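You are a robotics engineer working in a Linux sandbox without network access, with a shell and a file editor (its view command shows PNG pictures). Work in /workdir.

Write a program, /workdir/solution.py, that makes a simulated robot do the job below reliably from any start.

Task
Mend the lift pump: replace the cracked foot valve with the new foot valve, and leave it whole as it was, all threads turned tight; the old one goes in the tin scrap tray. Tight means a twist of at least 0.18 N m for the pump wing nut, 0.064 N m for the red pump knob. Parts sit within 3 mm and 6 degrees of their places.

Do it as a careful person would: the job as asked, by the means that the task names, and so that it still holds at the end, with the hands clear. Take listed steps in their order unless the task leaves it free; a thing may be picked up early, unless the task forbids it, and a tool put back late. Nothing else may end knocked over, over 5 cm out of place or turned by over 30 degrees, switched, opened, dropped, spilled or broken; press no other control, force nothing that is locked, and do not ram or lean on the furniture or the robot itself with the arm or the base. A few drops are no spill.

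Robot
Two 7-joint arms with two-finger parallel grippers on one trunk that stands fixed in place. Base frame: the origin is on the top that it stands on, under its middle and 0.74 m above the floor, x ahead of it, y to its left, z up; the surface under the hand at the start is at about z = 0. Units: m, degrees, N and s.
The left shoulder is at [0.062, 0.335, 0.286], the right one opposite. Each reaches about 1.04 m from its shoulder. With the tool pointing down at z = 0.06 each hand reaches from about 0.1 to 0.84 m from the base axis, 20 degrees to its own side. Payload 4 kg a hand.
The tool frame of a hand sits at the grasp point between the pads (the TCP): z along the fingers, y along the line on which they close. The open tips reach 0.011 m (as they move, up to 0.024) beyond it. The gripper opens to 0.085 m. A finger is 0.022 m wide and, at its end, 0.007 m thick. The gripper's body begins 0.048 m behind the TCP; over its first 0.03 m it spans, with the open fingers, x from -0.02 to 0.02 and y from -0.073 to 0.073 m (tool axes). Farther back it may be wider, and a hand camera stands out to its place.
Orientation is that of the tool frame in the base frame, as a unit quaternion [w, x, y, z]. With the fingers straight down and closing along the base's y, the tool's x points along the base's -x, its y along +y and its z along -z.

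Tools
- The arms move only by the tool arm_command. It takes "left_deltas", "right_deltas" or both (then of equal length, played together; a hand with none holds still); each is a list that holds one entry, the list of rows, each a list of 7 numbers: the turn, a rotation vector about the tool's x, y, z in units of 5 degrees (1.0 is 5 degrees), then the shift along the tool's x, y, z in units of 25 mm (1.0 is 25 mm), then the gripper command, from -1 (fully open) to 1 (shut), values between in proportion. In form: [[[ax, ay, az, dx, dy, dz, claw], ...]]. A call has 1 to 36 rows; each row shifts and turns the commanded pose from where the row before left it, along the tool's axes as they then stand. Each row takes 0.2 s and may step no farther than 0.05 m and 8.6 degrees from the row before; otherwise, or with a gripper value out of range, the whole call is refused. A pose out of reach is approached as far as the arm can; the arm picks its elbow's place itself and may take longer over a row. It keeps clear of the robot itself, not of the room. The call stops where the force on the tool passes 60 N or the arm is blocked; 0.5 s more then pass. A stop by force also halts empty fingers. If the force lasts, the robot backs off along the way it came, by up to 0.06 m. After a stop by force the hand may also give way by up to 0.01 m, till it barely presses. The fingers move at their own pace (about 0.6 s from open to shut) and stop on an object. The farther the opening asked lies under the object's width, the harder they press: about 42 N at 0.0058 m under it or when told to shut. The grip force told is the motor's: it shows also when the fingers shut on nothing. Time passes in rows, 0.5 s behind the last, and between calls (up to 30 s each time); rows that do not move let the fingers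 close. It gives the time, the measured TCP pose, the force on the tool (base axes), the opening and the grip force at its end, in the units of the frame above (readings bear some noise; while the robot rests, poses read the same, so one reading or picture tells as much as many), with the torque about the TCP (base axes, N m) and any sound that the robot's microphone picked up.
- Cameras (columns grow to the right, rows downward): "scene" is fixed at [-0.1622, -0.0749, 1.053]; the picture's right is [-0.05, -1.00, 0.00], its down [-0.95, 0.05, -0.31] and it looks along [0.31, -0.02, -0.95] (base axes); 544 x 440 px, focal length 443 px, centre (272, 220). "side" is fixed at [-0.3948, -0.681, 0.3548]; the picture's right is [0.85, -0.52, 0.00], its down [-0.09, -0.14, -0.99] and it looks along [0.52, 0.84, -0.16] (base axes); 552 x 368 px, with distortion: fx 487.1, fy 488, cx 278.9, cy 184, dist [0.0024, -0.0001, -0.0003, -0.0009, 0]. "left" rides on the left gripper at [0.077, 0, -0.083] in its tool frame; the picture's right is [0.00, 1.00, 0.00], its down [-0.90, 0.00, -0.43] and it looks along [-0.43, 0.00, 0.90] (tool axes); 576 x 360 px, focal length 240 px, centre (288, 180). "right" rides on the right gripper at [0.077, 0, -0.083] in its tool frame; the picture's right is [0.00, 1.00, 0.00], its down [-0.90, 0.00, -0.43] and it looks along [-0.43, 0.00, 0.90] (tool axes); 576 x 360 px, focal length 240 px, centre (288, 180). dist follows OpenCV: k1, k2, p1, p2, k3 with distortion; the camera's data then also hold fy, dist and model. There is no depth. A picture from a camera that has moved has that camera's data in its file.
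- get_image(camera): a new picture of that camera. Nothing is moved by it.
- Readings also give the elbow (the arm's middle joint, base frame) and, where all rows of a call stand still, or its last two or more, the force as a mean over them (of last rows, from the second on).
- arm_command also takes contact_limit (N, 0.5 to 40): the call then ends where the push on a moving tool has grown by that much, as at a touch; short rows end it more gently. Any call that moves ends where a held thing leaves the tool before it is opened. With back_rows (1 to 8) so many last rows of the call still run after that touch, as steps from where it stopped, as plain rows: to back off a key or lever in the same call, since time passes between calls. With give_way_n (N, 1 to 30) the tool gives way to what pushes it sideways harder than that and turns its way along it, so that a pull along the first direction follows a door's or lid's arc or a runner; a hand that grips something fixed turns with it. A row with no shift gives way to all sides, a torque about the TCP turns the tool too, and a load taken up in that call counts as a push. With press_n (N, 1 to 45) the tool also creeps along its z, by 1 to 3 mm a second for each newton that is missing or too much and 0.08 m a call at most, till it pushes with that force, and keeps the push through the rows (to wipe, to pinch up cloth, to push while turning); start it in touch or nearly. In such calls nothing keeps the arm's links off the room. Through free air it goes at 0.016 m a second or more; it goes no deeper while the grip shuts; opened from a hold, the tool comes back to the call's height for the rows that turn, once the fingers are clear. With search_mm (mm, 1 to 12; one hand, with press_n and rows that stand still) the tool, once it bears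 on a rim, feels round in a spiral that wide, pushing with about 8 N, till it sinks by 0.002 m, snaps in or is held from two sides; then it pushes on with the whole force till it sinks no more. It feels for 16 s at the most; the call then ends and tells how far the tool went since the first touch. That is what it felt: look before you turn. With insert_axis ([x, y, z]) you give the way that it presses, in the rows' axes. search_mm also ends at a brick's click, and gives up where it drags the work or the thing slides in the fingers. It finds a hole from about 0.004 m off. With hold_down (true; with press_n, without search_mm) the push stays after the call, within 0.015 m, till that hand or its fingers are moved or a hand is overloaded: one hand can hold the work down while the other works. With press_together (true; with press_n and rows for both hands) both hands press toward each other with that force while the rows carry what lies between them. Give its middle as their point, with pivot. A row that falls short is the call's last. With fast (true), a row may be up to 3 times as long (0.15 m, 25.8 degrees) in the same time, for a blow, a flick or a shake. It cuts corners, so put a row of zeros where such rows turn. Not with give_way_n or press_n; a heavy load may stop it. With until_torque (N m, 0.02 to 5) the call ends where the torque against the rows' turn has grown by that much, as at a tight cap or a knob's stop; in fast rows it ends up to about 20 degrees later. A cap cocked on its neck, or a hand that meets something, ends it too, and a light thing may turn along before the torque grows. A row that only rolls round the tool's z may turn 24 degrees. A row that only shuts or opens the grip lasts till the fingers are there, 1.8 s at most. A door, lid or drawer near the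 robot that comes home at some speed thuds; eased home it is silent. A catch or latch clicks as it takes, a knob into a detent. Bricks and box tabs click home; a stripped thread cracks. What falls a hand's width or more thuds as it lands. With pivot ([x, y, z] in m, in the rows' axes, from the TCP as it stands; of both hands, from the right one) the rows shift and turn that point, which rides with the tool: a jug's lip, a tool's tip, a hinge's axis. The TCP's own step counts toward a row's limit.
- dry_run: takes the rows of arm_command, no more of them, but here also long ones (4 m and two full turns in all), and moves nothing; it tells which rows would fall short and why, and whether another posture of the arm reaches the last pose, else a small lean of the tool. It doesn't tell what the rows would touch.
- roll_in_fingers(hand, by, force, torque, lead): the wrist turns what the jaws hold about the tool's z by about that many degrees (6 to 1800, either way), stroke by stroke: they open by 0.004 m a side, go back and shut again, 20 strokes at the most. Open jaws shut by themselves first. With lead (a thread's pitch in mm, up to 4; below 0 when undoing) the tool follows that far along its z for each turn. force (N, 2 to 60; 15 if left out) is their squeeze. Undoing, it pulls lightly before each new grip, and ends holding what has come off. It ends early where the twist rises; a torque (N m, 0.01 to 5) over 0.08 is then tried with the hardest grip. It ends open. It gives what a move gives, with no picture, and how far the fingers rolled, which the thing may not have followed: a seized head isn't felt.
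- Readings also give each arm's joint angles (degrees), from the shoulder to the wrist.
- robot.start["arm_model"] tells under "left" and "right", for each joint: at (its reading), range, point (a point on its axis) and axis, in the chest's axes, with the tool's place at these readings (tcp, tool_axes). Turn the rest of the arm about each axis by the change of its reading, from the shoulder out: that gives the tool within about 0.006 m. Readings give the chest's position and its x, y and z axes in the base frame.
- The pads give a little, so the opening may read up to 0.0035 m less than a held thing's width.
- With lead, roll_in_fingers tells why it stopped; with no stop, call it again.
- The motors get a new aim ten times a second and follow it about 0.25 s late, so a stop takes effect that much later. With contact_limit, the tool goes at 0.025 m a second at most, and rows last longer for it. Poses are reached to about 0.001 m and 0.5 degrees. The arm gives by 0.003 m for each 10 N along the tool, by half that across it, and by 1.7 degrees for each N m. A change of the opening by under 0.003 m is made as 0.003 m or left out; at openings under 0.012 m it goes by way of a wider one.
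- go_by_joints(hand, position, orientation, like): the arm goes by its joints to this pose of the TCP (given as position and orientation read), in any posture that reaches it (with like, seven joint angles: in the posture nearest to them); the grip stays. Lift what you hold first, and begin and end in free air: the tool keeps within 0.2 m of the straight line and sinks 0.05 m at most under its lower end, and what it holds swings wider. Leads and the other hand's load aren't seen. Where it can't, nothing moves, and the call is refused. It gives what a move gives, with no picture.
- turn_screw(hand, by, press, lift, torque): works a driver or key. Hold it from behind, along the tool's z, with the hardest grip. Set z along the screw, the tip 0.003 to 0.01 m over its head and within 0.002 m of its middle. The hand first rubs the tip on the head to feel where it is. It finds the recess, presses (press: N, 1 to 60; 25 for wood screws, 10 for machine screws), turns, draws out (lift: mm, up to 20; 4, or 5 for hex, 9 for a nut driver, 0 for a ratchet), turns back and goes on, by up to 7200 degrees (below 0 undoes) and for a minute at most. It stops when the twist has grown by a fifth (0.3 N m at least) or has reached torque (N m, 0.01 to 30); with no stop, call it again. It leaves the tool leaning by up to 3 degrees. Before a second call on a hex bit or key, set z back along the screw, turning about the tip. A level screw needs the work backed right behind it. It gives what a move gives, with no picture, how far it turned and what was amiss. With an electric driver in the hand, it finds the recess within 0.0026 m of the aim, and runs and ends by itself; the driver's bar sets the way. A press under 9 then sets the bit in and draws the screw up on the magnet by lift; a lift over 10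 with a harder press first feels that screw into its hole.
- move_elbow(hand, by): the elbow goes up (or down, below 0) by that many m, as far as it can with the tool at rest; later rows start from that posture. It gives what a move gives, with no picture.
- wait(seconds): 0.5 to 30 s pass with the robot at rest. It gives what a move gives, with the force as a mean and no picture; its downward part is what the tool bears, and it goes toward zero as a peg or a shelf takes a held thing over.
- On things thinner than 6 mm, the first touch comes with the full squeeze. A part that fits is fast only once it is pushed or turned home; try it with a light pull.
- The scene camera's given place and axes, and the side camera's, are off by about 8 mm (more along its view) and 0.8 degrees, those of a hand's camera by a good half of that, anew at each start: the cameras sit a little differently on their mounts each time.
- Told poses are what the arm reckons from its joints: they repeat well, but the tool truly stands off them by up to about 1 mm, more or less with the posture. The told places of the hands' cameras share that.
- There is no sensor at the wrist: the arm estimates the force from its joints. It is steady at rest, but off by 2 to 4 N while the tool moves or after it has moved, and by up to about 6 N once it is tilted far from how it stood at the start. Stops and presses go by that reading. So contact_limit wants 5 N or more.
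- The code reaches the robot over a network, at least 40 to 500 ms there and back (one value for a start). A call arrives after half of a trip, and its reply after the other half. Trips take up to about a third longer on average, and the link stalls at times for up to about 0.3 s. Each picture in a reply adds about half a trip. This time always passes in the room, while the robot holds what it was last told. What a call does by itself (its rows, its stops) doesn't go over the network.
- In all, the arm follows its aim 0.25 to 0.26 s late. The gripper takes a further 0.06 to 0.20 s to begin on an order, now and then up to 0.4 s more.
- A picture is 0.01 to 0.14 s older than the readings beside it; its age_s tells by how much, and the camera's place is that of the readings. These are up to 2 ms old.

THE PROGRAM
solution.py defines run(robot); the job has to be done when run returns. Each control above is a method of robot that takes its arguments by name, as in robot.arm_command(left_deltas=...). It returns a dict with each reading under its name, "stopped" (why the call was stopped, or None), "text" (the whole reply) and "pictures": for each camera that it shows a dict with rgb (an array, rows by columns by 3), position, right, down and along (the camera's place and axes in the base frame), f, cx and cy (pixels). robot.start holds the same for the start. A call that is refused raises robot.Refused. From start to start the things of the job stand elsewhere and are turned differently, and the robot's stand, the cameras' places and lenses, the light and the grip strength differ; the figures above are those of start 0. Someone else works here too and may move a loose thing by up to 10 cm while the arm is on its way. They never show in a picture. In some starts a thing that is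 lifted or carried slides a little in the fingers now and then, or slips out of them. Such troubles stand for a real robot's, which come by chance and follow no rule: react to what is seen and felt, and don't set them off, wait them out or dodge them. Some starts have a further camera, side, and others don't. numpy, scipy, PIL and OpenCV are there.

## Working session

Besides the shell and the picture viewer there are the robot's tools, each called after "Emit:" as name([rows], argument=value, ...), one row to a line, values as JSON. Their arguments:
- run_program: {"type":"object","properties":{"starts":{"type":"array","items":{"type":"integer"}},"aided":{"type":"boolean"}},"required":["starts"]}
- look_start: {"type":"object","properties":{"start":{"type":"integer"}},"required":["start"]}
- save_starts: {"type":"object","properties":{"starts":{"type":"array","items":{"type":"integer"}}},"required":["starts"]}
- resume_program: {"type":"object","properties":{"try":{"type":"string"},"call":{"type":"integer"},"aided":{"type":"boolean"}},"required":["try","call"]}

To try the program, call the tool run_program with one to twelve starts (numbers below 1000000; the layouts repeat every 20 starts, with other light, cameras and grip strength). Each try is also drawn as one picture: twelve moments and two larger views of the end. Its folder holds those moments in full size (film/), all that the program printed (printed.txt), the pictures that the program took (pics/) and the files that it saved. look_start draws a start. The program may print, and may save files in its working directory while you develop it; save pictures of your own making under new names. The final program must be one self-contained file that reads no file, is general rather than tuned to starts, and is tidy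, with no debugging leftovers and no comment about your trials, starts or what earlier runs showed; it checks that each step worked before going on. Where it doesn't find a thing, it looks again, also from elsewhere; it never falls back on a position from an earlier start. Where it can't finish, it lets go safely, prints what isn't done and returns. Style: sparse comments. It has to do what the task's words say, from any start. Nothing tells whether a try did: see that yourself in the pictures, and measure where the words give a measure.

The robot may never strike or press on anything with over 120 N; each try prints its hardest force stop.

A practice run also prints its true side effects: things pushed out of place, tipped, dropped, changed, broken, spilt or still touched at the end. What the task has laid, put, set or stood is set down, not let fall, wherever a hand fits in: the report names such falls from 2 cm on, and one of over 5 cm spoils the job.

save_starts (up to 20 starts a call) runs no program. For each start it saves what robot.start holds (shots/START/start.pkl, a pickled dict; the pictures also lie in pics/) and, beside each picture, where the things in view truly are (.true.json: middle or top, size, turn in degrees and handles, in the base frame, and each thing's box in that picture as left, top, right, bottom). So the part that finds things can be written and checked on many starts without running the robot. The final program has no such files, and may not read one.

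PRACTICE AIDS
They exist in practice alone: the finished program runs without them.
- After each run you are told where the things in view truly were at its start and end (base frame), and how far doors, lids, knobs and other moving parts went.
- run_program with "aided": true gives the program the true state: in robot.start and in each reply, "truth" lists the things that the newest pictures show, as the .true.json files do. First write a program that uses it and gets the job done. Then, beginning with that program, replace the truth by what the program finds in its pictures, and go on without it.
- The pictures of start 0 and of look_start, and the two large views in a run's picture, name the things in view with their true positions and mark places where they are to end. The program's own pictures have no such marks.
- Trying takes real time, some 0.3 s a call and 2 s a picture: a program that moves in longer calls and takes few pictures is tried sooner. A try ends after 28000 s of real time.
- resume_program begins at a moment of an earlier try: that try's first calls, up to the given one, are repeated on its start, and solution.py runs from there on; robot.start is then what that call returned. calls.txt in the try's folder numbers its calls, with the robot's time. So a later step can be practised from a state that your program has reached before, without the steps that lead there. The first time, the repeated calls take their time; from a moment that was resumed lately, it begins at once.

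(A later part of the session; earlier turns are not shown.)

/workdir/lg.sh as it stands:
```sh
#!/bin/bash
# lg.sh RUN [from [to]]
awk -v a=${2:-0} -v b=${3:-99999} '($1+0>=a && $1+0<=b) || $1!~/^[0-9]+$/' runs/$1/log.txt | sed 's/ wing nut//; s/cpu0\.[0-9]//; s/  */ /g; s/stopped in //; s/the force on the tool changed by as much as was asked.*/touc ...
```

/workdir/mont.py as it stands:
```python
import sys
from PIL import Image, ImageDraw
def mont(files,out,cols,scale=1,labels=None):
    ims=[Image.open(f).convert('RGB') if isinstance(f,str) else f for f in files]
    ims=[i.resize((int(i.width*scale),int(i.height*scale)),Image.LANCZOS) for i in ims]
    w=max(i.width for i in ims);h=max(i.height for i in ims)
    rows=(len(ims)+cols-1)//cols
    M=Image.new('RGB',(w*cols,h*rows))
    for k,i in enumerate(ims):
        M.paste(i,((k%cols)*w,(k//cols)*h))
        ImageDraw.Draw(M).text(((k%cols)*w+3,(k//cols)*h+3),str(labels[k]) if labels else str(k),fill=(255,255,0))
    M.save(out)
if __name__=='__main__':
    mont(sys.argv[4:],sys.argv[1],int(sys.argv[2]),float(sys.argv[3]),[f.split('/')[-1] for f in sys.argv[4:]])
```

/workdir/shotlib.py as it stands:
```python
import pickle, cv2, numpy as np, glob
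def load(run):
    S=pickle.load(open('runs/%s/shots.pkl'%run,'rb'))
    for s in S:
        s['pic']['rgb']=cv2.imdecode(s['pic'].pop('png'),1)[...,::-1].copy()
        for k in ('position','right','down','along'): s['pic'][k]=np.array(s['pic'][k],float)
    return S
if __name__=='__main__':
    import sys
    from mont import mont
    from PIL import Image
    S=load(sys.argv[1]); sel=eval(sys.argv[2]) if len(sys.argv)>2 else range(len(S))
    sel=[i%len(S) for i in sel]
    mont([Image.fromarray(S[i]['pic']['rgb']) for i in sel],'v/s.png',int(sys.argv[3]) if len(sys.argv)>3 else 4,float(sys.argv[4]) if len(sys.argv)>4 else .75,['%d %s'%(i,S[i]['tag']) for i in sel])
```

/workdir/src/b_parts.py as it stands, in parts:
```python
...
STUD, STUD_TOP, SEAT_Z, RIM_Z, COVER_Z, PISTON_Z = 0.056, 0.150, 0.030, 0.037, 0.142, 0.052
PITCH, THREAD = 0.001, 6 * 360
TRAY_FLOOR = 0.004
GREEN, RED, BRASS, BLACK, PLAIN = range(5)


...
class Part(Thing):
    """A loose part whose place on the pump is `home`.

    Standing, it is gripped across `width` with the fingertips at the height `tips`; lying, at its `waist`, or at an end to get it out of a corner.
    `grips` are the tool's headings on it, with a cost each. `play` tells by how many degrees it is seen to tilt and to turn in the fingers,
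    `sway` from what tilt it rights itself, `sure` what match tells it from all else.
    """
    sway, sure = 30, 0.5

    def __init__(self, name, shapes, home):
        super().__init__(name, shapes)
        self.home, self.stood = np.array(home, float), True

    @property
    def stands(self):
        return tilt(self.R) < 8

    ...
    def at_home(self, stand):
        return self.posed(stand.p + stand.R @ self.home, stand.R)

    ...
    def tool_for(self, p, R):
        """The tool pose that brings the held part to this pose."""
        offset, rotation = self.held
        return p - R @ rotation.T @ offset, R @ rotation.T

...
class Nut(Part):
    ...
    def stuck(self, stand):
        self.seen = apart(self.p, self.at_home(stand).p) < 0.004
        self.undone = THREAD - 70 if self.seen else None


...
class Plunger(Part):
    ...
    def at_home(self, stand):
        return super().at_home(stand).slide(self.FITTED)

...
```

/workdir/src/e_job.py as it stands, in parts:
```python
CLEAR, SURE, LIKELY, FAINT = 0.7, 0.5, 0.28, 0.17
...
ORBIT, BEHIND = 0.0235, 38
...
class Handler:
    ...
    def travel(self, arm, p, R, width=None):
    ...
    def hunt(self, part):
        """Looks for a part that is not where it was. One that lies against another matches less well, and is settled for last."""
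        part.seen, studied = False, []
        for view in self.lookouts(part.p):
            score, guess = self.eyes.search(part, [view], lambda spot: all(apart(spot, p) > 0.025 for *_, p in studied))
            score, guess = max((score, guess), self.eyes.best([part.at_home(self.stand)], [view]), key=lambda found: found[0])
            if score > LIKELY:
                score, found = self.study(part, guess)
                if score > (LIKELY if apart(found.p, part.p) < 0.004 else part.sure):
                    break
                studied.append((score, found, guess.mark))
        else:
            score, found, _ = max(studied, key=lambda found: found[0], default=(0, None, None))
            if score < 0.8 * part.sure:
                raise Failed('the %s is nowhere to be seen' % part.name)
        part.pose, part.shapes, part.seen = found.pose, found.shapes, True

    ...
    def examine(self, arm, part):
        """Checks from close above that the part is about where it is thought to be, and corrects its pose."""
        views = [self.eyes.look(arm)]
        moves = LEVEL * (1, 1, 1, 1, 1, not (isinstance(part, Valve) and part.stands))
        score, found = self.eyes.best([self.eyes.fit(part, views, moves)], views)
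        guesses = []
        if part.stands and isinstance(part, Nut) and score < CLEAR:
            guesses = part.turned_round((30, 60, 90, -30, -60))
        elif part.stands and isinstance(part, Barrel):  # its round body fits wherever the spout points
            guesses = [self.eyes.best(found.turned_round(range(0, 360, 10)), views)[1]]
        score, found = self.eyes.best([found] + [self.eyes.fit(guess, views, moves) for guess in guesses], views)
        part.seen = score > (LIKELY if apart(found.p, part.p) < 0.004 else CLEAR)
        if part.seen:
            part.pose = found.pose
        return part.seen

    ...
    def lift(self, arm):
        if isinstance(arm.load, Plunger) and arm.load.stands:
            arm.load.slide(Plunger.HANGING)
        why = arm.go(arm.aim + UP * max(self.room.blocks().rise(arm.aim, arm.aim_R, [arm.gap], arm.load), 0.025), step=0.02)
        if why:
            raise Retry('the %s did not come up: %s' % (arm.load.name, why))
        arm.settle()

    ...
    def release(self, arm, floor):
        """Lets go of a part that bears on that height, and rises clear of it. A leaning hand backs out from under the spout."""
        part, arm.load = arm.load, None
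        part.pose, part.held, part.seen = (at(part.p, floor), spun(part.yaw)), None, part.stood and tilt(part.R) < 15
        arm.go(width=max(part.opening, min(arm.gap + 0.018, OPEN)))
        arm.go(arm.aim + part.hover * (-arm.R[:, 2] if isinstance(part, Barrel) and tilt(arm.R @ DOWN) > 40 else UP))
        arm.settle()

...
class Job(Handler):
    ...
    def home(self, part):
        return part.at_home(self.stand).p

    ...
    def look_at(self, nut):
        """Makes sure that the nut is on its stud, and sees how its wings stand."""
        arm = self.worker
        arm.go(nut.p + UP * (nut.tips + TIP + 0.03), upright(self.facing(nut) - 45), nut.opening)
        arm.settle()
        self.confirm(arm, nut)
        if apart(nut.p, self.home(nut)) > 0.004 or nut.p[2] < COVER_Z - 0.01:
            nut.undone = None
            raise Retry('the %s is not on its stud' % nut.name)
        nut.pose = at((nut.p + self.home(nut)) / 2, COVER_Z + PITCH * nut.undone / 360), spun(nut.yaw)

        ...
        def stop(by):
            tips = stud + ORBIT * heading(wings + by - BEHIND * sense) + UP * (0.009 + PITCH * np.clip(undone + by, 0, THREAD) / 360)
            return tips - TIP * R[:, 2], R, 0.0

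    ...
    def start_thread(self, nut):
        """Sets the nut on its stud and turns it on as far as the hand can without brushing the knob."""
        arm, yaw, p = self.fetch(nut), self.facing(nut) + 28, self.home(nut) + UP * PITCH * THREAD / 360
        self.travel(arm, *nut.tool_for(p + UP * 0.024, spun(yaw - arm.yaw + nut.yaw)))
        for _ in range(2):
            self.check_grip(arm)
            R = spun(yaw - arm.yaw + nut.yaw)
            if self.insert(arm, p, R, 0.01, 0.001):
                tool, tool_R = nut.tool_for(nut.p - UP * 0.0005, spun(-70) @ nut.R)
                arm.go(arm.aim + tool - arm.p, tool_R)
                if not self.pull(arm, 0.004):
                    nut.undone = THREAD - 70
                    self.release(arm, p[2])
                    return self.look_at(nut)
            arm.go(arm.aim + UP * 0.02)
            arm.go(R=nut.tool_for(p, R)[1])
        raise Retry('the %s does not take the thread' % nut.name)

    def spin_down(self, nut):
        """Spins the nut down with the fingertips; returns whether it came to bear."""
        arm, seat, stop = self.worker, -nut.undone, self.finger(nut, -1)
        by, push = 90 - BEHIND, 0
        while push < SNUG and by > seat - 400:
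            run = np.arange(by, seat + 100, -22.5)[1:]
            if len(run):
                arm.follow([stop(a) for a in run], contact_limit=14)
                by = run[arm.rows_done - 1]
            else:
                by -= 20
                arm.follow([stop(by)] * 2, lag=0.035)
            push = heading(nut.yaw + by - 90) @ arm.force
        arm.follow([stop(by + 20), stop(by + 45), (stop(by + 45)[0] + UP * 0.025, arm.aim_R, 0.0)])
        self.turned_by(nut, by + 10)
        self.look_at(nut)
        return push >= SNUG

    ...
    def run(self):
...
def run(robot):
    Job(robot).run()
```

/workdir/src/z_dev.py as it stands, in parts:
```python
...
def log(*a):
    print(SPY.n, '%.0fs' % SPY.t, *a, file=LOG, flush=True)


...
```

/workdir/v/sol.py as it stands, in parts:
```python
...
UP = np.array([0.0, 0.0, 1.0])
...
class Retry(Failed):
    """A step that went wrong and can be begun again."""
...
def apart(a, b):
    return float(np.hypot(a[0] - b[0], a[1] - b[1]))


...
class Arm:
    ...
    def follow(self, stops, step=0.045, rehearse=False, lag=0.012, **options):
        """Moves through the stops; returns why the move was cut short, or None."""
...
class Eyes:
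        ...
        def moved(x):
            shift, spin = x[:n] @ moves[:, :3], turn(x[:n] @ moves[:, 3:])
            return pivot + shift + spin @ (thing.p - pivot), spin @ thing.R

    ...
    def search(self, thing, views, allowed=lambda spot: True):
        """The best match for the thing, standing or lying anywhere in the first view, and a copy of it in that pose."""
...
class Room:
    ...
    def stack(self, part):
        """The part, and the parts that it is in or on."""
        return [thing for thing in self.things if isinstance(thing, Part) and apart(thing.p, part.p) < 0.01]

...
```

```bash
cd /workdir && W=190 ./lg.sh 063_start3 | awk '/== step 9/{f=1} f' | grep -vE "stop: row 1 |match" | sed -n 52,150p | awk '/ spin /{printf "%s/%s ",$4,$6; next} {print}' | cut -c1-600; W=190 ./lg.sh 063_start3 | grep -A8 "survey ->\|survey " | head -14; python3 - <<'E'
import shotlib, numpy as np
from mont import mont
from PIL import Image
S=[s for s in shotlib.load('063_start3') if 214<=s['n']<=420 and 'nut' in s['tag']][:6]
mont([Image.fromarray(s['pic']['rgb'][80:280,168:408]) for s in S],'v/s.png',3,2,['%d %s'%(s['n'],s['tag']) for s in S])
E
```

```text
1670/2.1 1647/1.9 1624/2.1 1602/1.6 1580/-0.2 1557/-3.5 1534/-5.1 1512/-2.5 1490/-3.4 282 504s stop: row 8 (left): touch
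1310/1.2 1287/1.3 1264/0.9 1242/0.6 1220/-2.0 1197/-3.6 1174/-3.9 1152/-1.2 1130/-1.9 291 520s stop: row 8 (left): touch
950/2.0 927/1.4 904/0.7 882/-0.5 860/-2.9 837/-3.9 814/-4.6 792/-1.2 770/-1.9 300 537s stop: row 8 (left): touch
590/1.0 567/0.9 544/0.2 522/-0.8 500/-0.6 477/-5.6 454/-3.6 432/-0.5 410/-1.9 309 553s stop: row 8 (left): touch
230/1.7 207/1.0 184/0.8 162/-0.8 140/-2.0 117/-4.1 97/-37.9 77/-38.6 57/-38.3 37/-32.5 17/-1.1 -3/-1.8 -23/-0.9 -43/0.5 -63/1.1 -83/5.1 -103/11.0 328 577s examine 1.0 first [395.2 92. 142. ] y179 t0 ERR [-3.8 2. -0. ] dy-4.6 (true y-176 t0) | l g34.0 F[ 0 1 -2] 
328 577s spin_down RAISED Retry the first is not on its stud
328 577s fasten RAISED Retry the first is not on its stud
331 582s recover | l g46.0 F[ 1 0 -1] 
334 585s examine 1.0 first [398.9 90.8 142. ] y-177 t0 ERR [-0.1 0.8 -0. ] dy-0.6 (true y-176 t0) | l g56.0 F[1 1 0] 
337 591s grip first [398.9 90.8 142. ] y-177 t0 ERR [-0.1 0.8 -0. ] dy-0.6 (true y-176 t0) | l g14.8 F[ 1 -1 0] 
339 593s pull 0.0 first [398.7 90.7 142. ] y-177 t0 ERR [-0.3 0.7 0. ] dy-0.8 (true y-176 t0) | l g14.8 F[ 1 -1 0] 
341 596s release first [398.7 90.7 142. ] y-177 t0 ERR [-0.3 0.7 -0. ] dy-0.8 (true y-176 t0) | l g56.0 F[ 0 0 -1] 
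341 596s start_thread RAISED Retry the first is stuck
341 596s fasten RAISED Retry the first is stuck
344 601s recover | l g68.4 F[ 0 0 -1] 
348 607s stop: row 4 (left): touch
2052/1.4 2030/2.2 2007/2.4 1984/1.3 1962/-0.0 1940/-1.0 1917/-3.6 1894/-1.7 1872/-2.4 1850/-4.2 358 625s stop: row 8 (left): touch
1670/1.2 1647/0.2 1624/1.0 1602/0.5 1580/-1.7 1557/-3.8 1534/-0.7 1512/-3.8 1490/-4.6 367 642s stop: row 8 (left): touch
1310/0.9 1287/0.9 1264/0.1 1242/-0.5 1220/-2.8 1197/-3.1 1174/-0.7 1152/-3.1 1130/-2.4 
21 44s survey | l g85.2 F[0 0 0] cpu6.3
21 44s pump [455.8 90.6 -0. ] y-180 t0 ERR [ 0.8 0.6 -0. ] dy0.2 (true y-180 t0) True
21 44s scrap tray [680. 166.7 0. ] y10 t0 ERR [ 5. -6.3 0. ] dy0.0 (true y-170 t0) True
21 44s leaflet [ 523.8 -305.3 0. ] y-174 t0 True
21 44s new valve [241.3 223.8 -0. ] y-94 t0 ERR [ 0.3 2.8 -0. ] dy83.7 (true y2 t0) True
21 44s first [399.8 90.3 142. ] y-180 t0 ERR [ 0.8 0.3 -0. ] dy0.2 (true y-180 t0) True
21 44s second [511.8 90.8 142. ] y-180 t0 ERR [ 0.8 0.8 -0. ] dy0.2 (true y-180 t0) True
21 44s mounts {'scene': [2.2, 3.2, 6.4, -0.3, -0.4, -1.0], 'left': [-1.9, -0.9, -4.6, -0.7, 0.0, -0.2], 'right': [0.0, 0.0, 0.0, 0.0, 0.0, 0.0]}
21 44s == step 1 take_off first
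```

View /workdir/v/s.png

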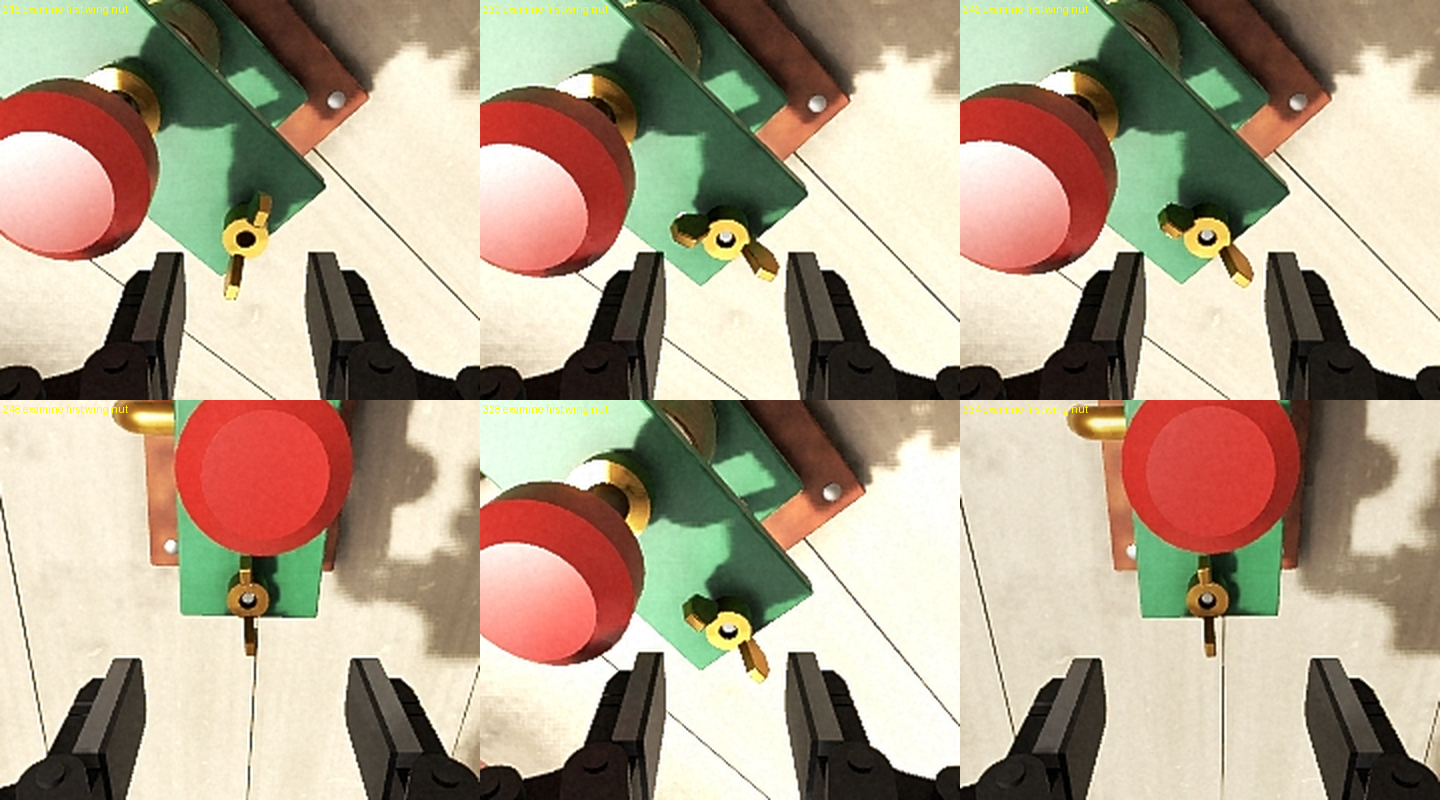

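```bash
cd /workdir && cat > t69.py <<'E'
import glob,re,numpy as np
from collections import defaultdict
D=defaultdict(list)
num=lambda s:np.array([float(x) for x in s.split()])
for f in sorted(glob.glob('runs/*/log.txt')):
    if f[5:8]<'030': continue
    pump=None; prev=''
    for l in open(f):
        m=re.search(r'^\d+ \d+s\s+pump \[([^]]*)\] y(-?\d+)',l)
        if m: pump=num(m[1]),float(m[2])
        m=re.search(r'examine -> 1.0 (.*?) \[([^]]*)\] y(-?\d+) t(\d+) ERR \[([^]]*)\] dy(\S+) \(true y(-?\d+)',l)
        if m and pump:
            p=num(m[2]); d=np.hypot(*(p-pump[0])[:2]); e=np.hypot(*num(m[5])[:2]); dy=(float(m[3])-pump[1]+90)%180-90
            if 'nut' in m[1] and p[2]>140:
                h=np.array([np.cos(np.radians(pump[1])),np.sin(np.radians(pump[1])),0])*56
                d=min(np.hypot(*(p-pump[0]-s*h)[:2]) for s in(1,-1)); D['nut'].append((d,e,float(m[6]),0,f[5:-8]))
            elif d<10 and p[2]>25 and 'release' in prev and 'cracked' not in m[1]: D[m[1]].append((d,e,float(m[6]),dy,f[5:-8]))
        if 'match' not in l: prev=l
for k,v in D.items():
    A=np.array([x[:4] for x in v]); print(k,len(v),'from home p50/p95/max',np.round(np.percentile(A[:,0],[50,95,100]),1),'err',np.round(np.percentile(A[:,1],[50,95,100]),1),'|yaw err|',np.round(np.percentile(abs(A[:,2]),[50,95,100]),1),'|yaw off|',np.round(np.percentile(abs(A[:,3]),[50,95,100]),1))
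    print('   ',[(round(x[0],1),x[4]) for x in sorted(v)[-8:]])
E
python3 t69.py; grep -n "undone" src/*.py hook_*.py mock.py | cut -c1-170
```

```text
nut 638 from home p50/p95/max [0.6 3.  5.6] err [1.  2.7 5. ] |yaw err| [0.5 2.5 4.7] |yaw off| [0. 0. 0.]
    [(np.float64(4.2), '063_start3'), (np.float64(4.3), '063_start3'), (np.float64(4.4), '032_start18'), (np.float64(4.6), '063_start3'), (np.float64(4.6), '032_start18'), (np.float64(4.8), '063_start3'), (np.float64(5.0), '063_start3'), (np.float64(5.6), '032_start18')]
new valve 80 from home p50/p95/max [1.  1.6 2. ] err [0.9 1.9 2.1] |yaw err| [52.  87.3 89.7] |yaw off| [45. 90. 90.]
    [(np.float64(1.5), '063_start14'), (np.float64(1.6), '048_start10'), (np.float64(1.6), '050_start5'), (np.float64(1.6), '050_start19'), (np.float64(1.6), '037_start202'), (np.float64(1.6), '063_start10'), (np.float64(1.8), '030_start10'), (np.float64(2.0), '031_start12')]
barrel 85 from home p50/p95/max [0.8 1.5 2.1] err [0.8 1.9 4.7] |yaw err| [0.7 1.7 9.8] |yaw off| [ 1.   6.4 11. ]
    [(np.float64(1.4), '032_start9'), (np.float64(1.4), '032_start28'), (np.float64(1.4), '034_start8'), (np.float64(1.5), '032_start18'), (np.float64(1.6), '048_start6'), (np.float64(1.6), '031_start27'), (np.float64(1.7), '037_start209'), (np.float64(2.1), '039_start210')]
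plunger 74 from home p50/p95/max [0.6 1.2 1.7] err [0.9 1.9 2.6] |yaw err| [0.4 2.  2.2] |yaw off| [0. 2. 2.]
    [(np.float64(1.0), '032_start2'), (np.float64(1.1), '049_start7'), (np.float64(1.1), '058_start2'), (np.float64(1.1), '034_start3'), (np.float64(1.3), '031_start18'), (np.float64(1.3), '050_start11'), (np.float64(1.5), '034_start11'), (np.float64(1.7), '031_start11')]
src/b_parts.py:222:        self.undone = 0.0  # degrees up its thread; None when it is off
src/b_parts.py:226:        return 0.056 if self.undone is None else 0.034
src/b_parts.py:240:        self.undone = THREAD - 70 if self.seen else None
src/e_job.py:405:            nut.undone = None
src/e_job.py:407:        nut.pose = at((nut.p + self.home(nut)) / 2, COVER_Z + PITCH * nut.undone / 360), spun(nut.yaw)
src/e_job.py:420:        stud, wings, undone = self.home(nut), nut.yaw + 180, nut.undone
src/e_job.py:424:            tips = stud + ORBIT * heading(wings + by - BEHIND * sense) + UP * (0.009 + PITCH * np.clip(undone + by, 0, THREAD) / 360)
src/e_job.py:431:        nut.undone = np.clip(nut.undone + by, 0, THREAD)
src/e_job.py:432:        nut.pose = self.home(nut) + UP * PITCH * nut.undone / 360, spun(nut.yaw + by)
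src/e_job.py:438:            by = max(THREAD - 20 - nut.undone, 200)
src/e_job.py:451:                    nut.undone = None
src/e_job.py:458:        self.park(self.unscrew(part) if getattr(part, 'undone', None) is not None else self.take(part))
src/e_job.py:573:                    nut.undone = THREAD - 70
src/e_job.py:582:        arm, seat, stop = self.worker, -nut.undone, self.finger(nut, -1)
src/e_job.py:617:        if nut.undone is None:
src/e_job.py:624:                if nut.undone < 200:
hook_drop.py:22:    nut.undone = 0
mock.py:95:                if getattr(h,'undone',None) is None: s.rest(h)
mock.py:104:                        if getattr(h,'undone',None) is None: h.p=h.p+a['R'][:,1]*((tip-h.p-h.R[:,2]*(h.tips if h.stands else h.waist))@a['R'][:,1])
mock.py:110:                    if h.undone is not None and a['w']<.002 and .015<S.apart(tip,h.p)<.029 and tip[2]<h.p[2]+.02:
mock.py:112:                        if gap<33 and abs(da)>.5 and 'v' in s.trouble and h.undone<100: print('wing moved',h.name,round(h.undone),'da %.1f gap %.1f'%(da,gap))
mock.py:113:                        if gap<33 and abs(da)>.5: h.R=S.spun(np.sign(da)*(33-gap))@h.R; h.undone+=np.sign(da)*(33-gap); h.p=S.at(h.p,.142+max(h.undone,0)/360e
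mock.py:114:                        if gap<34 and h.undone<12: a['F']=S.heading(S.bearing(tip-h.p)+90)*(12-h.undone)*.7
mock.py:121:                    if h.undone is not None:
mock.py:122:                        h.undone+=da
mock.py:123:                        if h.undone>2160: h.undone=None
mock.py:125:                    elif da<-1 and .14<p[2]<.1487 and abs(S.apart(p,s.stand.p)-.056)<.002: h.undone=2160+da
mock.py:130:                if low>f+.015 and getattr(h,'undone',None) is None:
mock.py:141:        bad+=[o.name+' loose' for o in s.O[:2] if o.undone is None or o.undone>-8]+(['old'] if S.apart(s.O[4].p,s.tray.p)>.035 else [])
```

```bash
cd /workdir && python3 - <<'E'
def sub(f,*pairs):
    s=open(f).read()
    for a,b in pairs:
        assert s.count(a)==1,(f,a,s.count(a)); s=s.replace(a,b)
    open(f,'w').write(s)
sub('src/b_parts.py',
("PITCH, THREAD = 0.001, 6 * 360\n","PITCH, THREAD = 0.001, 6 * 360\n# A nut beside its stud is farther off than this; one on it seems less far off, even if a wing mirrors the green cover.\nON_STUD = 0.008\n"),
("    `sway` from what tilt it rights itself, `sure` what match tells it from all else.\n","    `sway` from what tilt it rights itself, `sure` what match tells it from all else, `leeway` how far off it may seem without having moved.\n"),
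("    sway, sure = 30, 0.5\n","    sway, sure, leeway, threaded = 30, 0.5, 0.004, False\n"),
("        self.undone = 0.0  # degrees up its thread; None when it is off\n","        self.threaded, self.undone = True, 0.0  # degrees up its thread\n"),
("        return 0.056 if self.undone is None else 0.034\n","        return 0.034 if self.threaded else 0.056\n\n    @property\n    def leeway(self):\n        return ON_STUD if self.threaded else Part.leeway\n"),
("        self.seen = apart(self.p, self.at_home(stand).p) < 0.004\n        self.undone = THREAD - 70 if self.seen else None\n","        self.seen = self.threaded = apart(self.p, self.at_home(stand).p) < ON_STUD\n"))
sub('src/e_job.py',
("LIKELY if apart(found.p, part.p) < 0.004 else part.sure","LIKELY if apart(found.p, part.p) < part.leeway else part.sure"),
("LIKELY if apart(found.p, part.p) < 0.004 else CLEAR","LIKELY if apart(found.p, part.p) < part.leeway else CLEAR"),
("        if apart(nut.p, self.home(nut)) > 0.004 or nut.p[2] < COVER_Z - 0.01:\n            nut.undone = None\n","        if apart(nut.p, self.home(nut)) > ON_STUD or nut.p[2] < COVER_Z - 0.01:\n            nut.threaded = False\n"),
("                    nut.undone = None\n                    self.lift(arm)","                    nut.threaded = False\n                    self.lift(arm)"),
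("if getattr(part, 'undone', None) is not None else","if part.threaded else"),
("        self.travel(arm, *nut.tool_for(p + UP * 0.024,","        nut.undone = THREAD - 70\n        self.travel(arm, *nut.tool_for(p + UP * 0.024,"),
("                    nut.undone = THREAD - 70\n                    self.release(arm, p[2])","                    nut.threaded = True\n                    self.release(arm, p[2])"),
("        if nut.undone is None:\n            self.start_thread(nut)","        if not nut.threaded:\n            self.start_thread(nut)"),
('''"""Spins the nut down with the fingertips; returns whether it came to bear."""''','''"""Spins the nut down with the fingertips, step by step near its seat or after a touch; returns whether it came to bear."""'''),
('''        by, push = 90 - BEHIND, 0
''','''        by, push, wary = 90 - BEHIND, 0, 0
'''),
('''            if len(run):
                arm.follow([stop(a) for a in run], contact_limit=14)
                by = run[arm.rows_done - 1]
            else:
                by -= 20
''','''            if len(run) and wary <= 0:
                touched = bool(arm.follow([stop(a) for a in run], contact_limit=14))
                by, wary = run[arm.rows_done - 1] + 20 * touched, 3 * touched
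            else:
                by, wary = by - 20, wary - 1
'''))
E
grep -h -B1 " spin " runs/0[345]*/log.txt | grep -c "stop: row"; grep -h "spin_down ->" runs/0[345]*/log.txt | wc -l
cat > hook_false.py <<'E'
_look = Job.look_at
CNT = {}


def look_at(self, nut):
    import inspect
    who = inspect.stack()[1].function
    _look(self, nut)
    plan = {('first wing nut', 'unscrew'), ('first wing nut', 'push_wing'), ('second wing nut', 'start_thread'), ('second wing nut', 'spin_down')}
    if (nut.name, who) in plan and (nut.name, who) not in CNT:
        CNT[nut.name, who] = 1
        log('TRIAL false alarm', who)
        nut.threaded = False
        raise Retry('false alarm in ' + who)


Job.look_at = look_at
E
sed -n 128,175p mock.py | cut -c1-220; python3 build.py dev hook_false.py
```

```text
0
15
                    a['p']=a['p']+S.UP*(f-low); h.p=p+S.UP*(f-low); return s.rep("stopped in row %d: on the row's line"%(i+1))
                if low<f-.004: s.note('rammed %s'%h.name)
                if low>f+.015 and getattr(h,'undone',None) is None:
                    if 's' in s.trouble and s.rng.random()<.02:
                        T=S.turn([0,s.rng.normal(0,3),0]); c=np.array([0,0,.017]); h.held=c+T@(h.held[0]-c)+[s.rng.normal(0,.002),0,s.rng.uniform(0,.003)],T@h.held[1]; s.ev.append('slid')
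                    if s.fuse is not None:
                        s.fuse-=1
                        if s.fuse<0:
                            s.fuse=None; a['hold']=None; a['gap']=0; h.p=s.free(h,.06); w=h.ways(); w=w[s.rng.integers(1,3) if 'B' in s.trouble else s.rng.integers(len(w))]; h.shapes=w.shapes; s.rest(h,S.spun(s.rng.unifo
                            return s.rep('stopped in row %d: the held thing left the tool'%(i+1))
        return s.rep()
    def verdict(s):
        bad=[o.name for o in s.O[:4]+[s.O[5]] if np.linalg.norm(o.p-o.at_home(s.stand).p)>.003 and not(o.name in('n1','n2') and abs(S.apart(o.p,s.stand.p)-.056)<.003)]
        bad+=[o.name+' loose' for o in s.O[:2] if o.undone is None or o.undone>-8]+(['old'] if S.apart(s.O[4].p,s.tray.p)>.035 else [])
        return 'OK' if not bad else str(bad)
def one(a):
    n,tr,verbose=a; cv2.setNumThreads(1); m=Mock(n,tr); out=io.StringIO(); t=time.time()
    try:
        with contextlib.redirect_stdout(sys.stdout if verbose else out): S.run(m)
    except Exception as e: out.write(''.join(traceback.format_exc().splitlines(True)[-7:]))
    if verbose: cv2.imwrite('v/a.png',m.last[...,::-1])
    print(n,m.verdict(),'t%.0f'%m.t,'p%d c%d g%d'%(m.pics,m.calls,m.grips),'%.0fs'%(time.time()-t),m.notes[:4] or '',[e for e in m.ev if e not in('slid','search')] or '',out.getvalue()[-1500:].replace('The pump is mended
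if __name__=='__main__':
    from multiprocessing import Pool
    ns=list(eval(sys.argv[1])); tr=sys.argv[2] if len(sys.argv)>2 else ''
    with Pool(2) as P: P.map(one,[(n,tr,len(ns)==1) for n in ns],1)
```

Emit:
run_program(starts=[3,18,276], aided=true)

```text
start 3: the program ran to its end; ended at 818 s after 462 calls; force stops 0; side effects: none; picture: runs/064_start3/film.png
truly, at the start (base frame, m): new foot valve middle [0.241, 0.221, 0.011], turned 2.0 degrees; pump barrel middle [0.455, 0.11, 0.075], turned -180.0 degrees; pump plunger middle [0.455, 0.09, 0.119], turned -180.0 degrees; white rod guide middle [0.455, 0.09, 0.123], turned -180.0 degrees; pump cover middle [0.455, 0.09, 0.142], turned -180.0 degrees; pump wing nut middle [0.511, 0.09, 0.153], turned -180.0 degrees; pump wing nut middle [0.399, 0.09, 0.153], turned -180.0 degrees; red pump knob middle [0.455, 0.09, 0.195], turned -180.0 degrees; tin scrap tray top [0.675, 0.173, 0.004], turned -170.0 degrees; leaflet middle [0.525, -0.305, 0.133], turned -174.0 degrees
truly, at the end (base frame, m): new foot valve middle [0.456, 0.091, 0.041], turned -39.0 degrees; pump barrel middle [0.455, 0.11, 0.075], turned -180.0 degrees; pump plunger middle [0.456, 0.09, 0.119], turned -180.0 degrees; pump cover middle [0.456, 0.09, 0.142], turned -180.0 degrees; pump wing nut middle [0.511, 0.09, 0.153], turned -172.0 degrees; pump wing nut middle [0.399, 0.09, 0.153], turned -9.0 degrees; red pump knob middle [0.456, 0.09, 0.195], turned -180.0 degrees; cracked foot valve middle [0.677, 0.173, 0.015], turned -180.0 degrees; tin scrap tray top [0.675, 0.173, 0.004], turned -170.0 degrees
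Trying again: false alarm in unscrew
Trying again: the first wing nut is stuck
Trying again: false alarm in push_wing
Trying again: the first wing nut is stuck
Trying again: false alarm in start_thread
Trying again: the second wing nut is stuck
Trying again: false alarm in spin_down
Trying again: the second wing nut is stuck
The pump is mended.

start 18: the program ran to its end; ended at 635 s after 378 calls; force stops 0; side effects: none; picture: runs/064_start18/film.png
truly, at the start (base frame, m): new foot valve middle [0.277, -0.169, 0.011], turned -117.0 degrees; pump barrel middle [0.19, 0.055, 0.075], turned -90.0 degrees; pump plunger middle [0.21, 0.055, 0.119], turned -90.0 degrees; white rod guide middle [0.21, 0.055, 0.123], turned -90.0 degrees; pump cover middle [0.21, 0.055, 0.142], turned -90.0 degrees; pump wing nut middle [0.21, 0.111, 0.153], turned -90.0 degrees; pump wing nut middle [0.21, -0.001, 0.153], turned -90.0 degrees; red pump knob middle [0.21, 0.055, 0.195], turned -90.0 degrees; tin scrap tray top [0.252, 0.253, 0.004], turned -104.0 degrees; leaflet middle [0.541, 0.072, 0.133], turned -102.0 degrees; tin scrap tray middle [0.252, 0.253, 0.012], turned -104.0 degrees
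truly, at the end (base frame, m): new foot valve middle [0.211, 0.055, 0.041], turned -75.0 degrees; pump barrel middle [0.19, 0.055, 0.075], turned -91.0 degrees; pump plunger middle [0.209, 0.055, 0.119], turned -90.0 degrees; white rod guide middle [0.21, 0.055, 0.123], turned -90.0 degrees; pump cover middle [0.21, 0.056, 0.142], turned -90.0 degrees; pump wing nut middle [0.21, 0.111, 0.153], turned -90.0 degrees; pump wing nut middle [0.21, -0.001, 0.153], turned 79.0 degrees; red pump knob middle [0.209, 0.055, 0.195], turned -90.0 degrees; cracked foot valve middle [0.255, 0.256, 0.015], turned -106.0 degrees; tin scrap tray top [0.252, 0.253, 0.004], turned -104.0 degrees
Trying again: false alarm in unscrew
Trying again: the first wing nut is stuck
Trying again: false alarm in push_wing
Trying again: the first wing nut is stuck
Trying again: false alarm in start_thread
Trying again: the second wing nut is stuck
Trying again: false alarm in spin_down
Trying again: the second wing nut is stuck
The pump is mended.

start 276: the program ran to its end; ended at 718 s after 433 calls; force stops 0; side effects: none; picture: runs/064_start276/film.png
truly, at the start (base frame, m): new foot valve middle [0.156, -0.254, 0.011], turned 106.0 degrees; pump barrel middle [0.24, 0.105, 0.075], turned -90.0 degrees; pump plunger middle [0.26, 0.105, 0.119], turned -90.0 degrees; pump cover middle [0.26, 0.105, 0.142], turned -90.0 degrees; pump wing nut middle [0.26, 0.161, 0.153], turned -90.0 degrees; pump wing nut middle [0.26, 0.049, 0.153], turned -90.0 degrees; red pump knob middle [0.26, 0.105, 0.195], turned -90.0 degrees; tin scrap tray top [0.325, 0.286, 0.004], turned -80.0 degrees; tin scrap tray middle [0.325, 0.286, 0.012], turned -80.0 degrees;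 leaflet middle [0.574, 0.063, 0.133], turned -97.0 degrees
truly, at the end (base frame, m): new foot valve middle [0.261, 0.104, 0.041], turned -126.0 degrees; pump barrel middle [0.241, 0.105, 0.075], turned -91.0 degrees; pump plunger middle [0.26, 0.105, 0.119], turned -90.0 degrees; pump cover middle [0.26, 0.104, 0.142], turned -90.0 degrees; pump wing nut middle [0.26, 0.161, 0.153], turned -111.0 degrees; pump wing nut middle [0.26, 0.049, 0.153], turned 125.0 degrees; red pump knob middle [0.26, 0.105, 0.195], turned -90.0 degrees; cracked foot valve middle [0.327, 0.287, 0.015], turned -105.0 degrees; tin scrap tray top [0.325, 0.286, 0.004], turned -80.0 degrees
Trying again: false alarm in unscrew
Trying again: the first wing nut is stuck
Trying again: false alarm in push_wing
Trying again: the first wing nut is stuck
Trying again: false alarm in start_thread
Trying again: the second wing nut is stuck
Trying again: false alarm in spin_down
Trying again: the second wing nut is stuck
The pump is mended.
```

```bash
cd /workdir; for r in 3 18 276; do echo "=== $r"; W=150 ./lg.sh 064_start$r | grep -E "MOVED|LEANT|sound|push_wing|spin_down|felt push 2[6-9]|felt push 3|hunt|examine 1.0 barrel| spin .*push (-[1-9][0-9]|[2-9][0-9])" | sed 's/ERR.*dy/dy/; s/| [lr] g.*//; s/lag.*twist/twist/; s/tips.*//'; done
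```

```text
=== 3
111 218s examine 1.0 barrel [456. 91.8 30. ] y-179 t0 dy0.7 (true y180 t0) 
124 235s examine 1.0 barrel [350.8 -73.5 0. ] y145 t0 dy1.5 (true y143 t0) 
175 308s MOVED? pump barrel [0.36, -0.059, 0.045] 143.0 0 [0.341, -0.111, 0.019] -170.0 90
187 325s hunt barrel [ 331.7 -157.6 24. ] y120 t88 dy-70.4 (true y-170 t90) 
203 364s examine 1.0 barrel [ 330.8 -158.7 24. ] y118 t88 dy-71.5 (true y-170 t90) 
232 409s hunt barrel [ 348.7 -102.6 0. ] y-41 t0 dy-0.2 (true y-41 t0) 
239 432s examine 1.0 barrel [ 349.2 -102. 0. ] y-40 t0 dy1.0 (true y-41 t0) 
254 461s examine 1.0 barrel [454.4 92.1 30. ] y179 t0 dy0.3 (true y179 t0) 
318 592s spin_down 1.0 first [398. 91. 142.] y1 t0 dy-3.1 (true y4 t0) 
327 604s felt push 26.0 way 8.2 twist 0.39 
330 607s TRIAL false alarm push_wing
330 607s push_wing RAISED Retry false alarm in push_wing
330 607s fasten RAISED Retry false alarm in push_wing
356 642s spin_down 1.0 first [397.9 91.2 142. ] y-8 t0 dy0.2 (true y-8 t0) 
364 653s felt push 26.4 way 5.8 twist 0.47 
367 656s push_wing 1.0 first [398.2 91.3 142. ] y-9 t0 dy-0.1 (true y-9 t0) 
419 759s TRIAL false alarm spin_down
419 759s spin_down RAISED Retry false alarm in spin_down
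419 759s fasten RAISED Retry false alarm in spin_down
445 794s spin_down 1.0 second [512. 90.8 142. ] y-169 t0 dy-5.7 (true y-163 t0) 
457 810s felt push 26.4 way 15.0 twist 0.27 
460 814s push_wing 1.0 second [512. 90.8 142. ] y-177 t0 dy-4.6 (true y-172 t0) 
=== 18
110 205s examine 1.0 barrel [209.7 55. 30. ] y-89 t0 dy1.1 (true y-90 t0) 
123 224s examine 1.0 barrel [361.5 144.9 -0. ] y-111 t0 dy1.3 (true y-112 t0) 
158 272s examine 1.0 barrel [361.5 144.8 -0. ] y-111 t0 dy1.4 (true y-112 t0) 
171 290s examine 1.0 barrel [209.4 54.7 30. ] y-89 t0 dy2.0 (true y-91 t0) 
235 420s spin_down 1.0 first [210.2 -3.1 142. ] y91 t0 dy-2.5 (true y94 t0) 
244 431s felt push 26.7 way 10.5 twist 0.54 
247 434s TRIAL false alarm push_wing
247 434s push_wing RAISED Retry false alarm in push_wing
247 434s fasten RAISED Retry false alarm in push_wing
273 467s spin_down 1.0 first [209.9 -2.7 142. ] y80 t0 dy0.0 (true y80 t0) 
281 477s felt push 26.7 way 7.3 twist 0.53 
284 480s push_wing 1.0 first [209.8 -2.9 142. ] y78 t0 dy-0.8 (true y79 t0) 
336 578s TRIAL false alarm spin_down
336 578s spin_down RAISED Retry false alarm in spin_down
336 578s fasten RAISED Retry false alarm in spin_down
362 612s spin_down 1.0 second [209.8 110.6 142. ] y-80 t0 dy-2.2 (true y-78 t0) 
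373 626s felt push 27.0 way 8.4 twist 0.38 
376 629s push_wing 1.0 second [209.6 110.4 142. ] y-92 t0 dy-2.0 (true y-90 t0) 
=== 276
110 203s examine 1.0 barrel [259.8 105.4 30. ] y-89 t0 dy0.9 (true y-90 t0) 
123 222s examine 1.0 barrel [ 365.7 -211.7 0. ] y-141 t0 dy0.3 (true y-141 t0) 
174 294s examine 1.0 barrel [ 365.7 -211.5 0. ] y-141 t0 dy0.4 (true y-141 t0) 
188 315s examine 1.0 barrel [260.6 104.7 30. ] y-90 t0 dy0.6 (true y-91 t0) 
251 438s spin_down 1.0 first [259.8 48. 142. ] y154 t0 dy8.7 (true y145 t0) 
263 452s felt push 29.3 way 19.0 twist 0.34 
266 455s TRIAL false alarm push_wing
266 455s push_wing RAISED Retry false alarm in push_wing
266 455s fasten RAISED Retry false alarm in push_wing
292 490s spin_down 1.0 first [260.4 48.2 142. ] y131 t0 dy4.6 (true y126 t0) 
302 503s felt push 27.6 way 8.1 twist 0.48 
305 507s push_wing 1.0 first [260.9 47.7 142. ] y125 t0 dy0.5 (true y125 t0) 
320 528s hunt second [441.9 106.8 0. ] y-124 t0 dy0.8 (true y-125 t0) 
391 663s TRIAL false alarm spin_down
391 663s spin_down RAISED Retry false alarm in spin_down
391 663s fasten RAISED Retry false alarm in spin_down
417 696s spin_down 1.0 second [260.8 160.6 142. ] y-102 t0 dy-2.0 (true y-100 t0) 
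421 701s felt push 3.3 way 4.0 twist 0.07 
428 709s felt push 27.1 way 7.2 twist 0.55 
431 712s push_wing 1.0 second [260.7 160.4 142. ] y-112 t0 dy-0.9 (true y-111 t0) 
```

```bash
cd /workdir && W=170 ./lg.sh 064_start3 118 190 | grep -v match; sed -n 124,180p runs/064_start3/calls.txt | tr '\n' ';'; python3 - <<'E'
import shotlib, numpy as np
from mont import mont
from PIL import Image
S=[s for s in shotlib.load('064_start3') if 124<=s['n']<=180]
for s in S: print(s['n'],s['side'],s['tag'],np.round(s['p'],3) if s['p'] is not None else '',[(o['centre'],o['tilt']) for o in s['truth'] if 'barrel' in o['name']])
S=S[-9:]
mont([Image.fromarray(s['pic']['rgb']) for s in S],'v/s.png',3,.8,['%d %s'%(s['n'],s['tag']) for s in S])
E
```

```text
119 229s check_grip barrel [350.2 -74.9 28.1] y151 t2 ERR [ 2.1 0.2 -0.3] dy2.1 (true y149 t1) | l g49.6 F[ 0 0 -5] 
121 233s stop: row 1 (left): touch
121 233s lower -0.0 barrel [352.1 -73.8 0. ] y145 t0 ERR [ 4.1 0.2 -27.9] dy-3.9 (true y149 t1) | l g49.6 F[ 0 0 -3] 
123 235s release barrel [352.1 -73.8 0. ] y145 t0 ERR [ 4.3 0.2 -28. ] dy-3.9 (true y149 t1) | l g75.2 F[ 1 -1 -1] 
124 235s examine 1.0 barrel [350.8 -73.5 0. ] y145 t0 ERR [2.1 1.4 0. ] dy1.5 (true y143 t0) | l g75.2 F[ 1 -1 -1] 
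124 235s == step 5 scrap
127 240s examine 1.0 cracked valve [455.3 90.9 30. ] y-180 t0 ERR [ 0.3 0.9 -0. ] dy0.0 (true y-180 t0) | l g45.2 F[ 0 0 -1] 
130 246s grip cracked valve [455.3 90.9 30. ] y-180 t0 ERR [ 0.3 0.9 -0. ] dy0.0 (true y-180 t0) | l g17.6 F[ 0 1 -1] 
131 247s pull 1.0 cracked valve [454.4 91. 37.2] y-180 t0 ERR [-0.6 1. 7.2] dy0.0 (true y-180 t0) | l g17.6 F[ 0 1 -3] 
135 253s check_grip cracked valve [681.7 168.2 102. ] y-180 t0 ERR [ 1.7 2.2 -2. ] dy0.0 (true y-180 t0) | l g17.6 F[0 0 0] 
135 253s tray 0.80 [678. 175. 0.]
137 257s lower -0.0021 cracked valve [678. 175.2 1.9] y180 t0 ERR [ -2. 9.2 -102.1] dy-0.1 (true y-180 t0) | l g17.6 F[-1 0 2] 
139 260s release cracked valve [678. 175.2 4. ] y180 t0 ERR [ -2. 9.2 -100. ] dy-0.1 (true y-180 t0) | l g45.6 F[ 0 0 -2] 
140 260s == step 6 seat new valve
143 265s examine 1.0 new valve [241.4 222.5 -0. ] y-61 t0 ERR [ 0.4 1.5 -0. ] dy-63.0 (true y2 t0) | l g45.6 F[ 0 -1 -2] 
146 271s grip new valve [241.4 222.5 -0. ] y-61 t0 ERR [ 0.4 1.5 -0. ] dy-63.0 (true y2 t0) | l g18.0 F[ 0 0 -2] 
147 273s pull 1.0 new valve [240.1 222.6 7.9] y-61 t0 ERR [-0.9 1.6 7.9] dy-63.2 (true y2 t0) | l g18.0 F[-1 0 -2] 
151 279s check_grip new valve [531.1 -30.3 28.2] y-120 t0 ERR [ 1.1 -0.4 0.2] dy-65.0 (true y-55 t0) | l g17.6 F[-1 1 -2] 
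153 282s stop: row 1 (left): touch
153 282s lower 0.0008 new valve [530.5 -29.6 0.8] y-120 t0 ERR [ 0.5 0.4 -27.2] dy-64.8 (true y-55 t0) | l g17.6 F[-1 0 0] 
155 285s release new valve [530.5 -29.6 0. ] y-120 t0 ERR [ 0.5 0.4 -28. ] dy-64.8 (true y-55 t0) | l g44.8 F[-1 0 -1] 
156 285s examine 1.0 new valve [530.7 -27.8 0. ] y-120 t0 ERR [0.7 1.2 0. ] dy-64.8 (true y-55 t0) | l g44.8 F[-1 0 -1] 
159 288s examine 1.0 new valve [530.6 -28. 0. ] y-120 t0 ERR [0.6 1. 0. ] dy-64.8 (true y-55 t0) | l g44.8 F[ 0 1 -1] 
162 294s grip new valve [530.6 -28. 0. ] y-120 t0 ERR [0.6 1. 0. ] dy-64.8 (true y-55 t0) | l g18.0 F[ 1 0 -1] 
163 295s pull 1.0 new valve [531.1 -27.7 7.5] y-120 t0 ERR [1.1 1.2 7.5] dy-64.8 (true y-55 t0) | l g18.0 F[ 1 0 -3] 
167 299s check_grip new valve [456.8 89.6 54.4] y-105 t0 ERR [ 0.8 -0.4 -0.6] dy-65.0 (true y-40 t0) | l g18.0 F[ 0 1 -1] 
169 302s stop: row 1 (left): touch
169 302s lower -0.0003 new valve [456.1 90.8 29.7] y-105 t0 ERR [ 0.1 0.8 -25.3] dy-65.0 (true y-40 t0) | l g18.0 F[-1 0 0] 
169 302s insert 1.0 new valve [456.1 90.8 29.7] y-105 t0 ERR [ 0.1 0.8 -25.3] dy-65.0 (true y-40 t0) | l g18.0 F[-1 0 0] 
171 305s release new valve [456.1 90.8 30. ] y-105 t0 ERR [ 0.1 0.8 -25. ] dy-65.0 (true y-40 t0) | l g45.6 F[ 1 -1 -2] 
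172 305s examine 1.0 new valve [456.1 91.8 30. ] y-105 t0 ERR [ 0.1 0.8 -0. ] dy-66.0 (true y-39 t0) | l g45.6 F[ 1 -1 -2] 
172 305s == step 7 seat barrel
175 308s MOVED? pump barrel [0.36, -0.059, 0.045] 143.0 0 [0.341, -0.111, 0.019] -170.0 90
175 308s examine 0.0 barrel [350.8 -73.5 0. ] y145 t0 ERR [21.1 53.4 26. ] dy-45.5 (true y-170 t90) | l g75.6 F[ 1 1 -1] 
187 325s study barrel [350.8 -73.5 0. ] y145 t0 ERR [21.1 53.4 26. ] dy-45.5 (true y-170 t90) | l g85.2 F[ 0 -1 -1] cpu3.5
187 325s hunt barrel [ 331.7 -157.6 24. ] y120 t88 ERR [0.3 1.3 0.6] dy-70.4 (true y-170 t90) | l g85.2 F[ 0 -1 -1] cpu4.0
124 235.7 s get_image;125 236.8 s dry_run;126 240.0 s arm_command;127 240.3 s get_image;128 241.5 s arm_command;129 244.3 s arm_command;130 245.7 s arm_command;131 246.7 s arm_command;132 248.3 s arm_command;133 248.6 s dry_run;134 252.6 s arm_command;135 252.8 s get_image;136 254.9 s arm_command;137 257.4 s arm_command;138 259.0 s arm_command;139 260.2 s arm_command;140 260.4 s get_image;141 261.2 s dry_run;142 265.3 s arm_command;143 265.6 s get_image;144 266.9 s arm_command;145 269.7 s arm_command;146 271.1 s arm_command;147 272.8 s arm_command;148 273.9 s arm_command;149 274.3 s dry_run;150 278.7 s arm_command;151 279.0 s get_image;152 280.1 s arm_command;153 282.4 s arm_command;154 283.6 s arm_command;155 284.8 s arm_command;156 285.0 s get_image;157 285.9 s dry_run;158 287.5 s arm_command;159 287.8 s get_image;160 288.9 s arm_command;161 291.7 s arm_command;162 293.7 s arm_command;163 294.7 s arm_command;164 295.9 s arm_command;165 296.2 s dry_run;166 299.0 s arm_command;167 299.2 s get_image;168 300.5 s arm_command;169 302.2 s arm_command;170 303.4 s arm_command;171 304.6 s arm_command;172 304.8 s get_image;173 305.4 s dry_run;174 308.5 s arm_command;175 308.8 s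 get_image;176 309.6 s dry_run;177 312.5 s arm_command;178 312.8 s get_image;179 313.5 s dry_run;180 315.7 s arm_command;124 left examine barrel [ 0.349 -0.074  0.145] [([0.36, -0.059, 0.045], 0)]
127 left examine cracked valve [0.456 0.091 0.112] [([0.36, -0.059, 0.045], 0)]
135 left check_grip cracked valve [0.68  0.166 0.135] [([0.36, -0.059, 0.045], 0)]
140 left release cracked valve [0.675 0.173 0.082] [([0.36, -0.059, 0.045], 0)]
143 left examine new valve [0.244 0.225 0.084] [([0.36, -0.059, 0.045], 0)]
151 left check_grip new valve [ 0.533 -0.033  0.063] [([0.36, -0.059, 0.045], 0)]
156 left examine new valve [ 0.533 -0.031  0.086] [([0.36, -0.059, 0.045], 0)]
159 left examine new valve [ 0.53  -0.029  0.082] [([0.36, -0.059, 0.045], 0)]
167 left check_grip new valve [0.456 0.09  0.086] [([0.36, -0.059, 0.045], 0)]
172 left examine new valve [0.456 0.091 0.112] [([0.36, -0.059, 0.045], 0)]
175 left examine barrel [ 0.35  -0.074  0.142] [([0.341, -0.111, 0.019], 90)]
178 left hunt barrel [ 0.351 -0.073  0.32 ] [([0.341, -0.111, 0.019], 90)]
```

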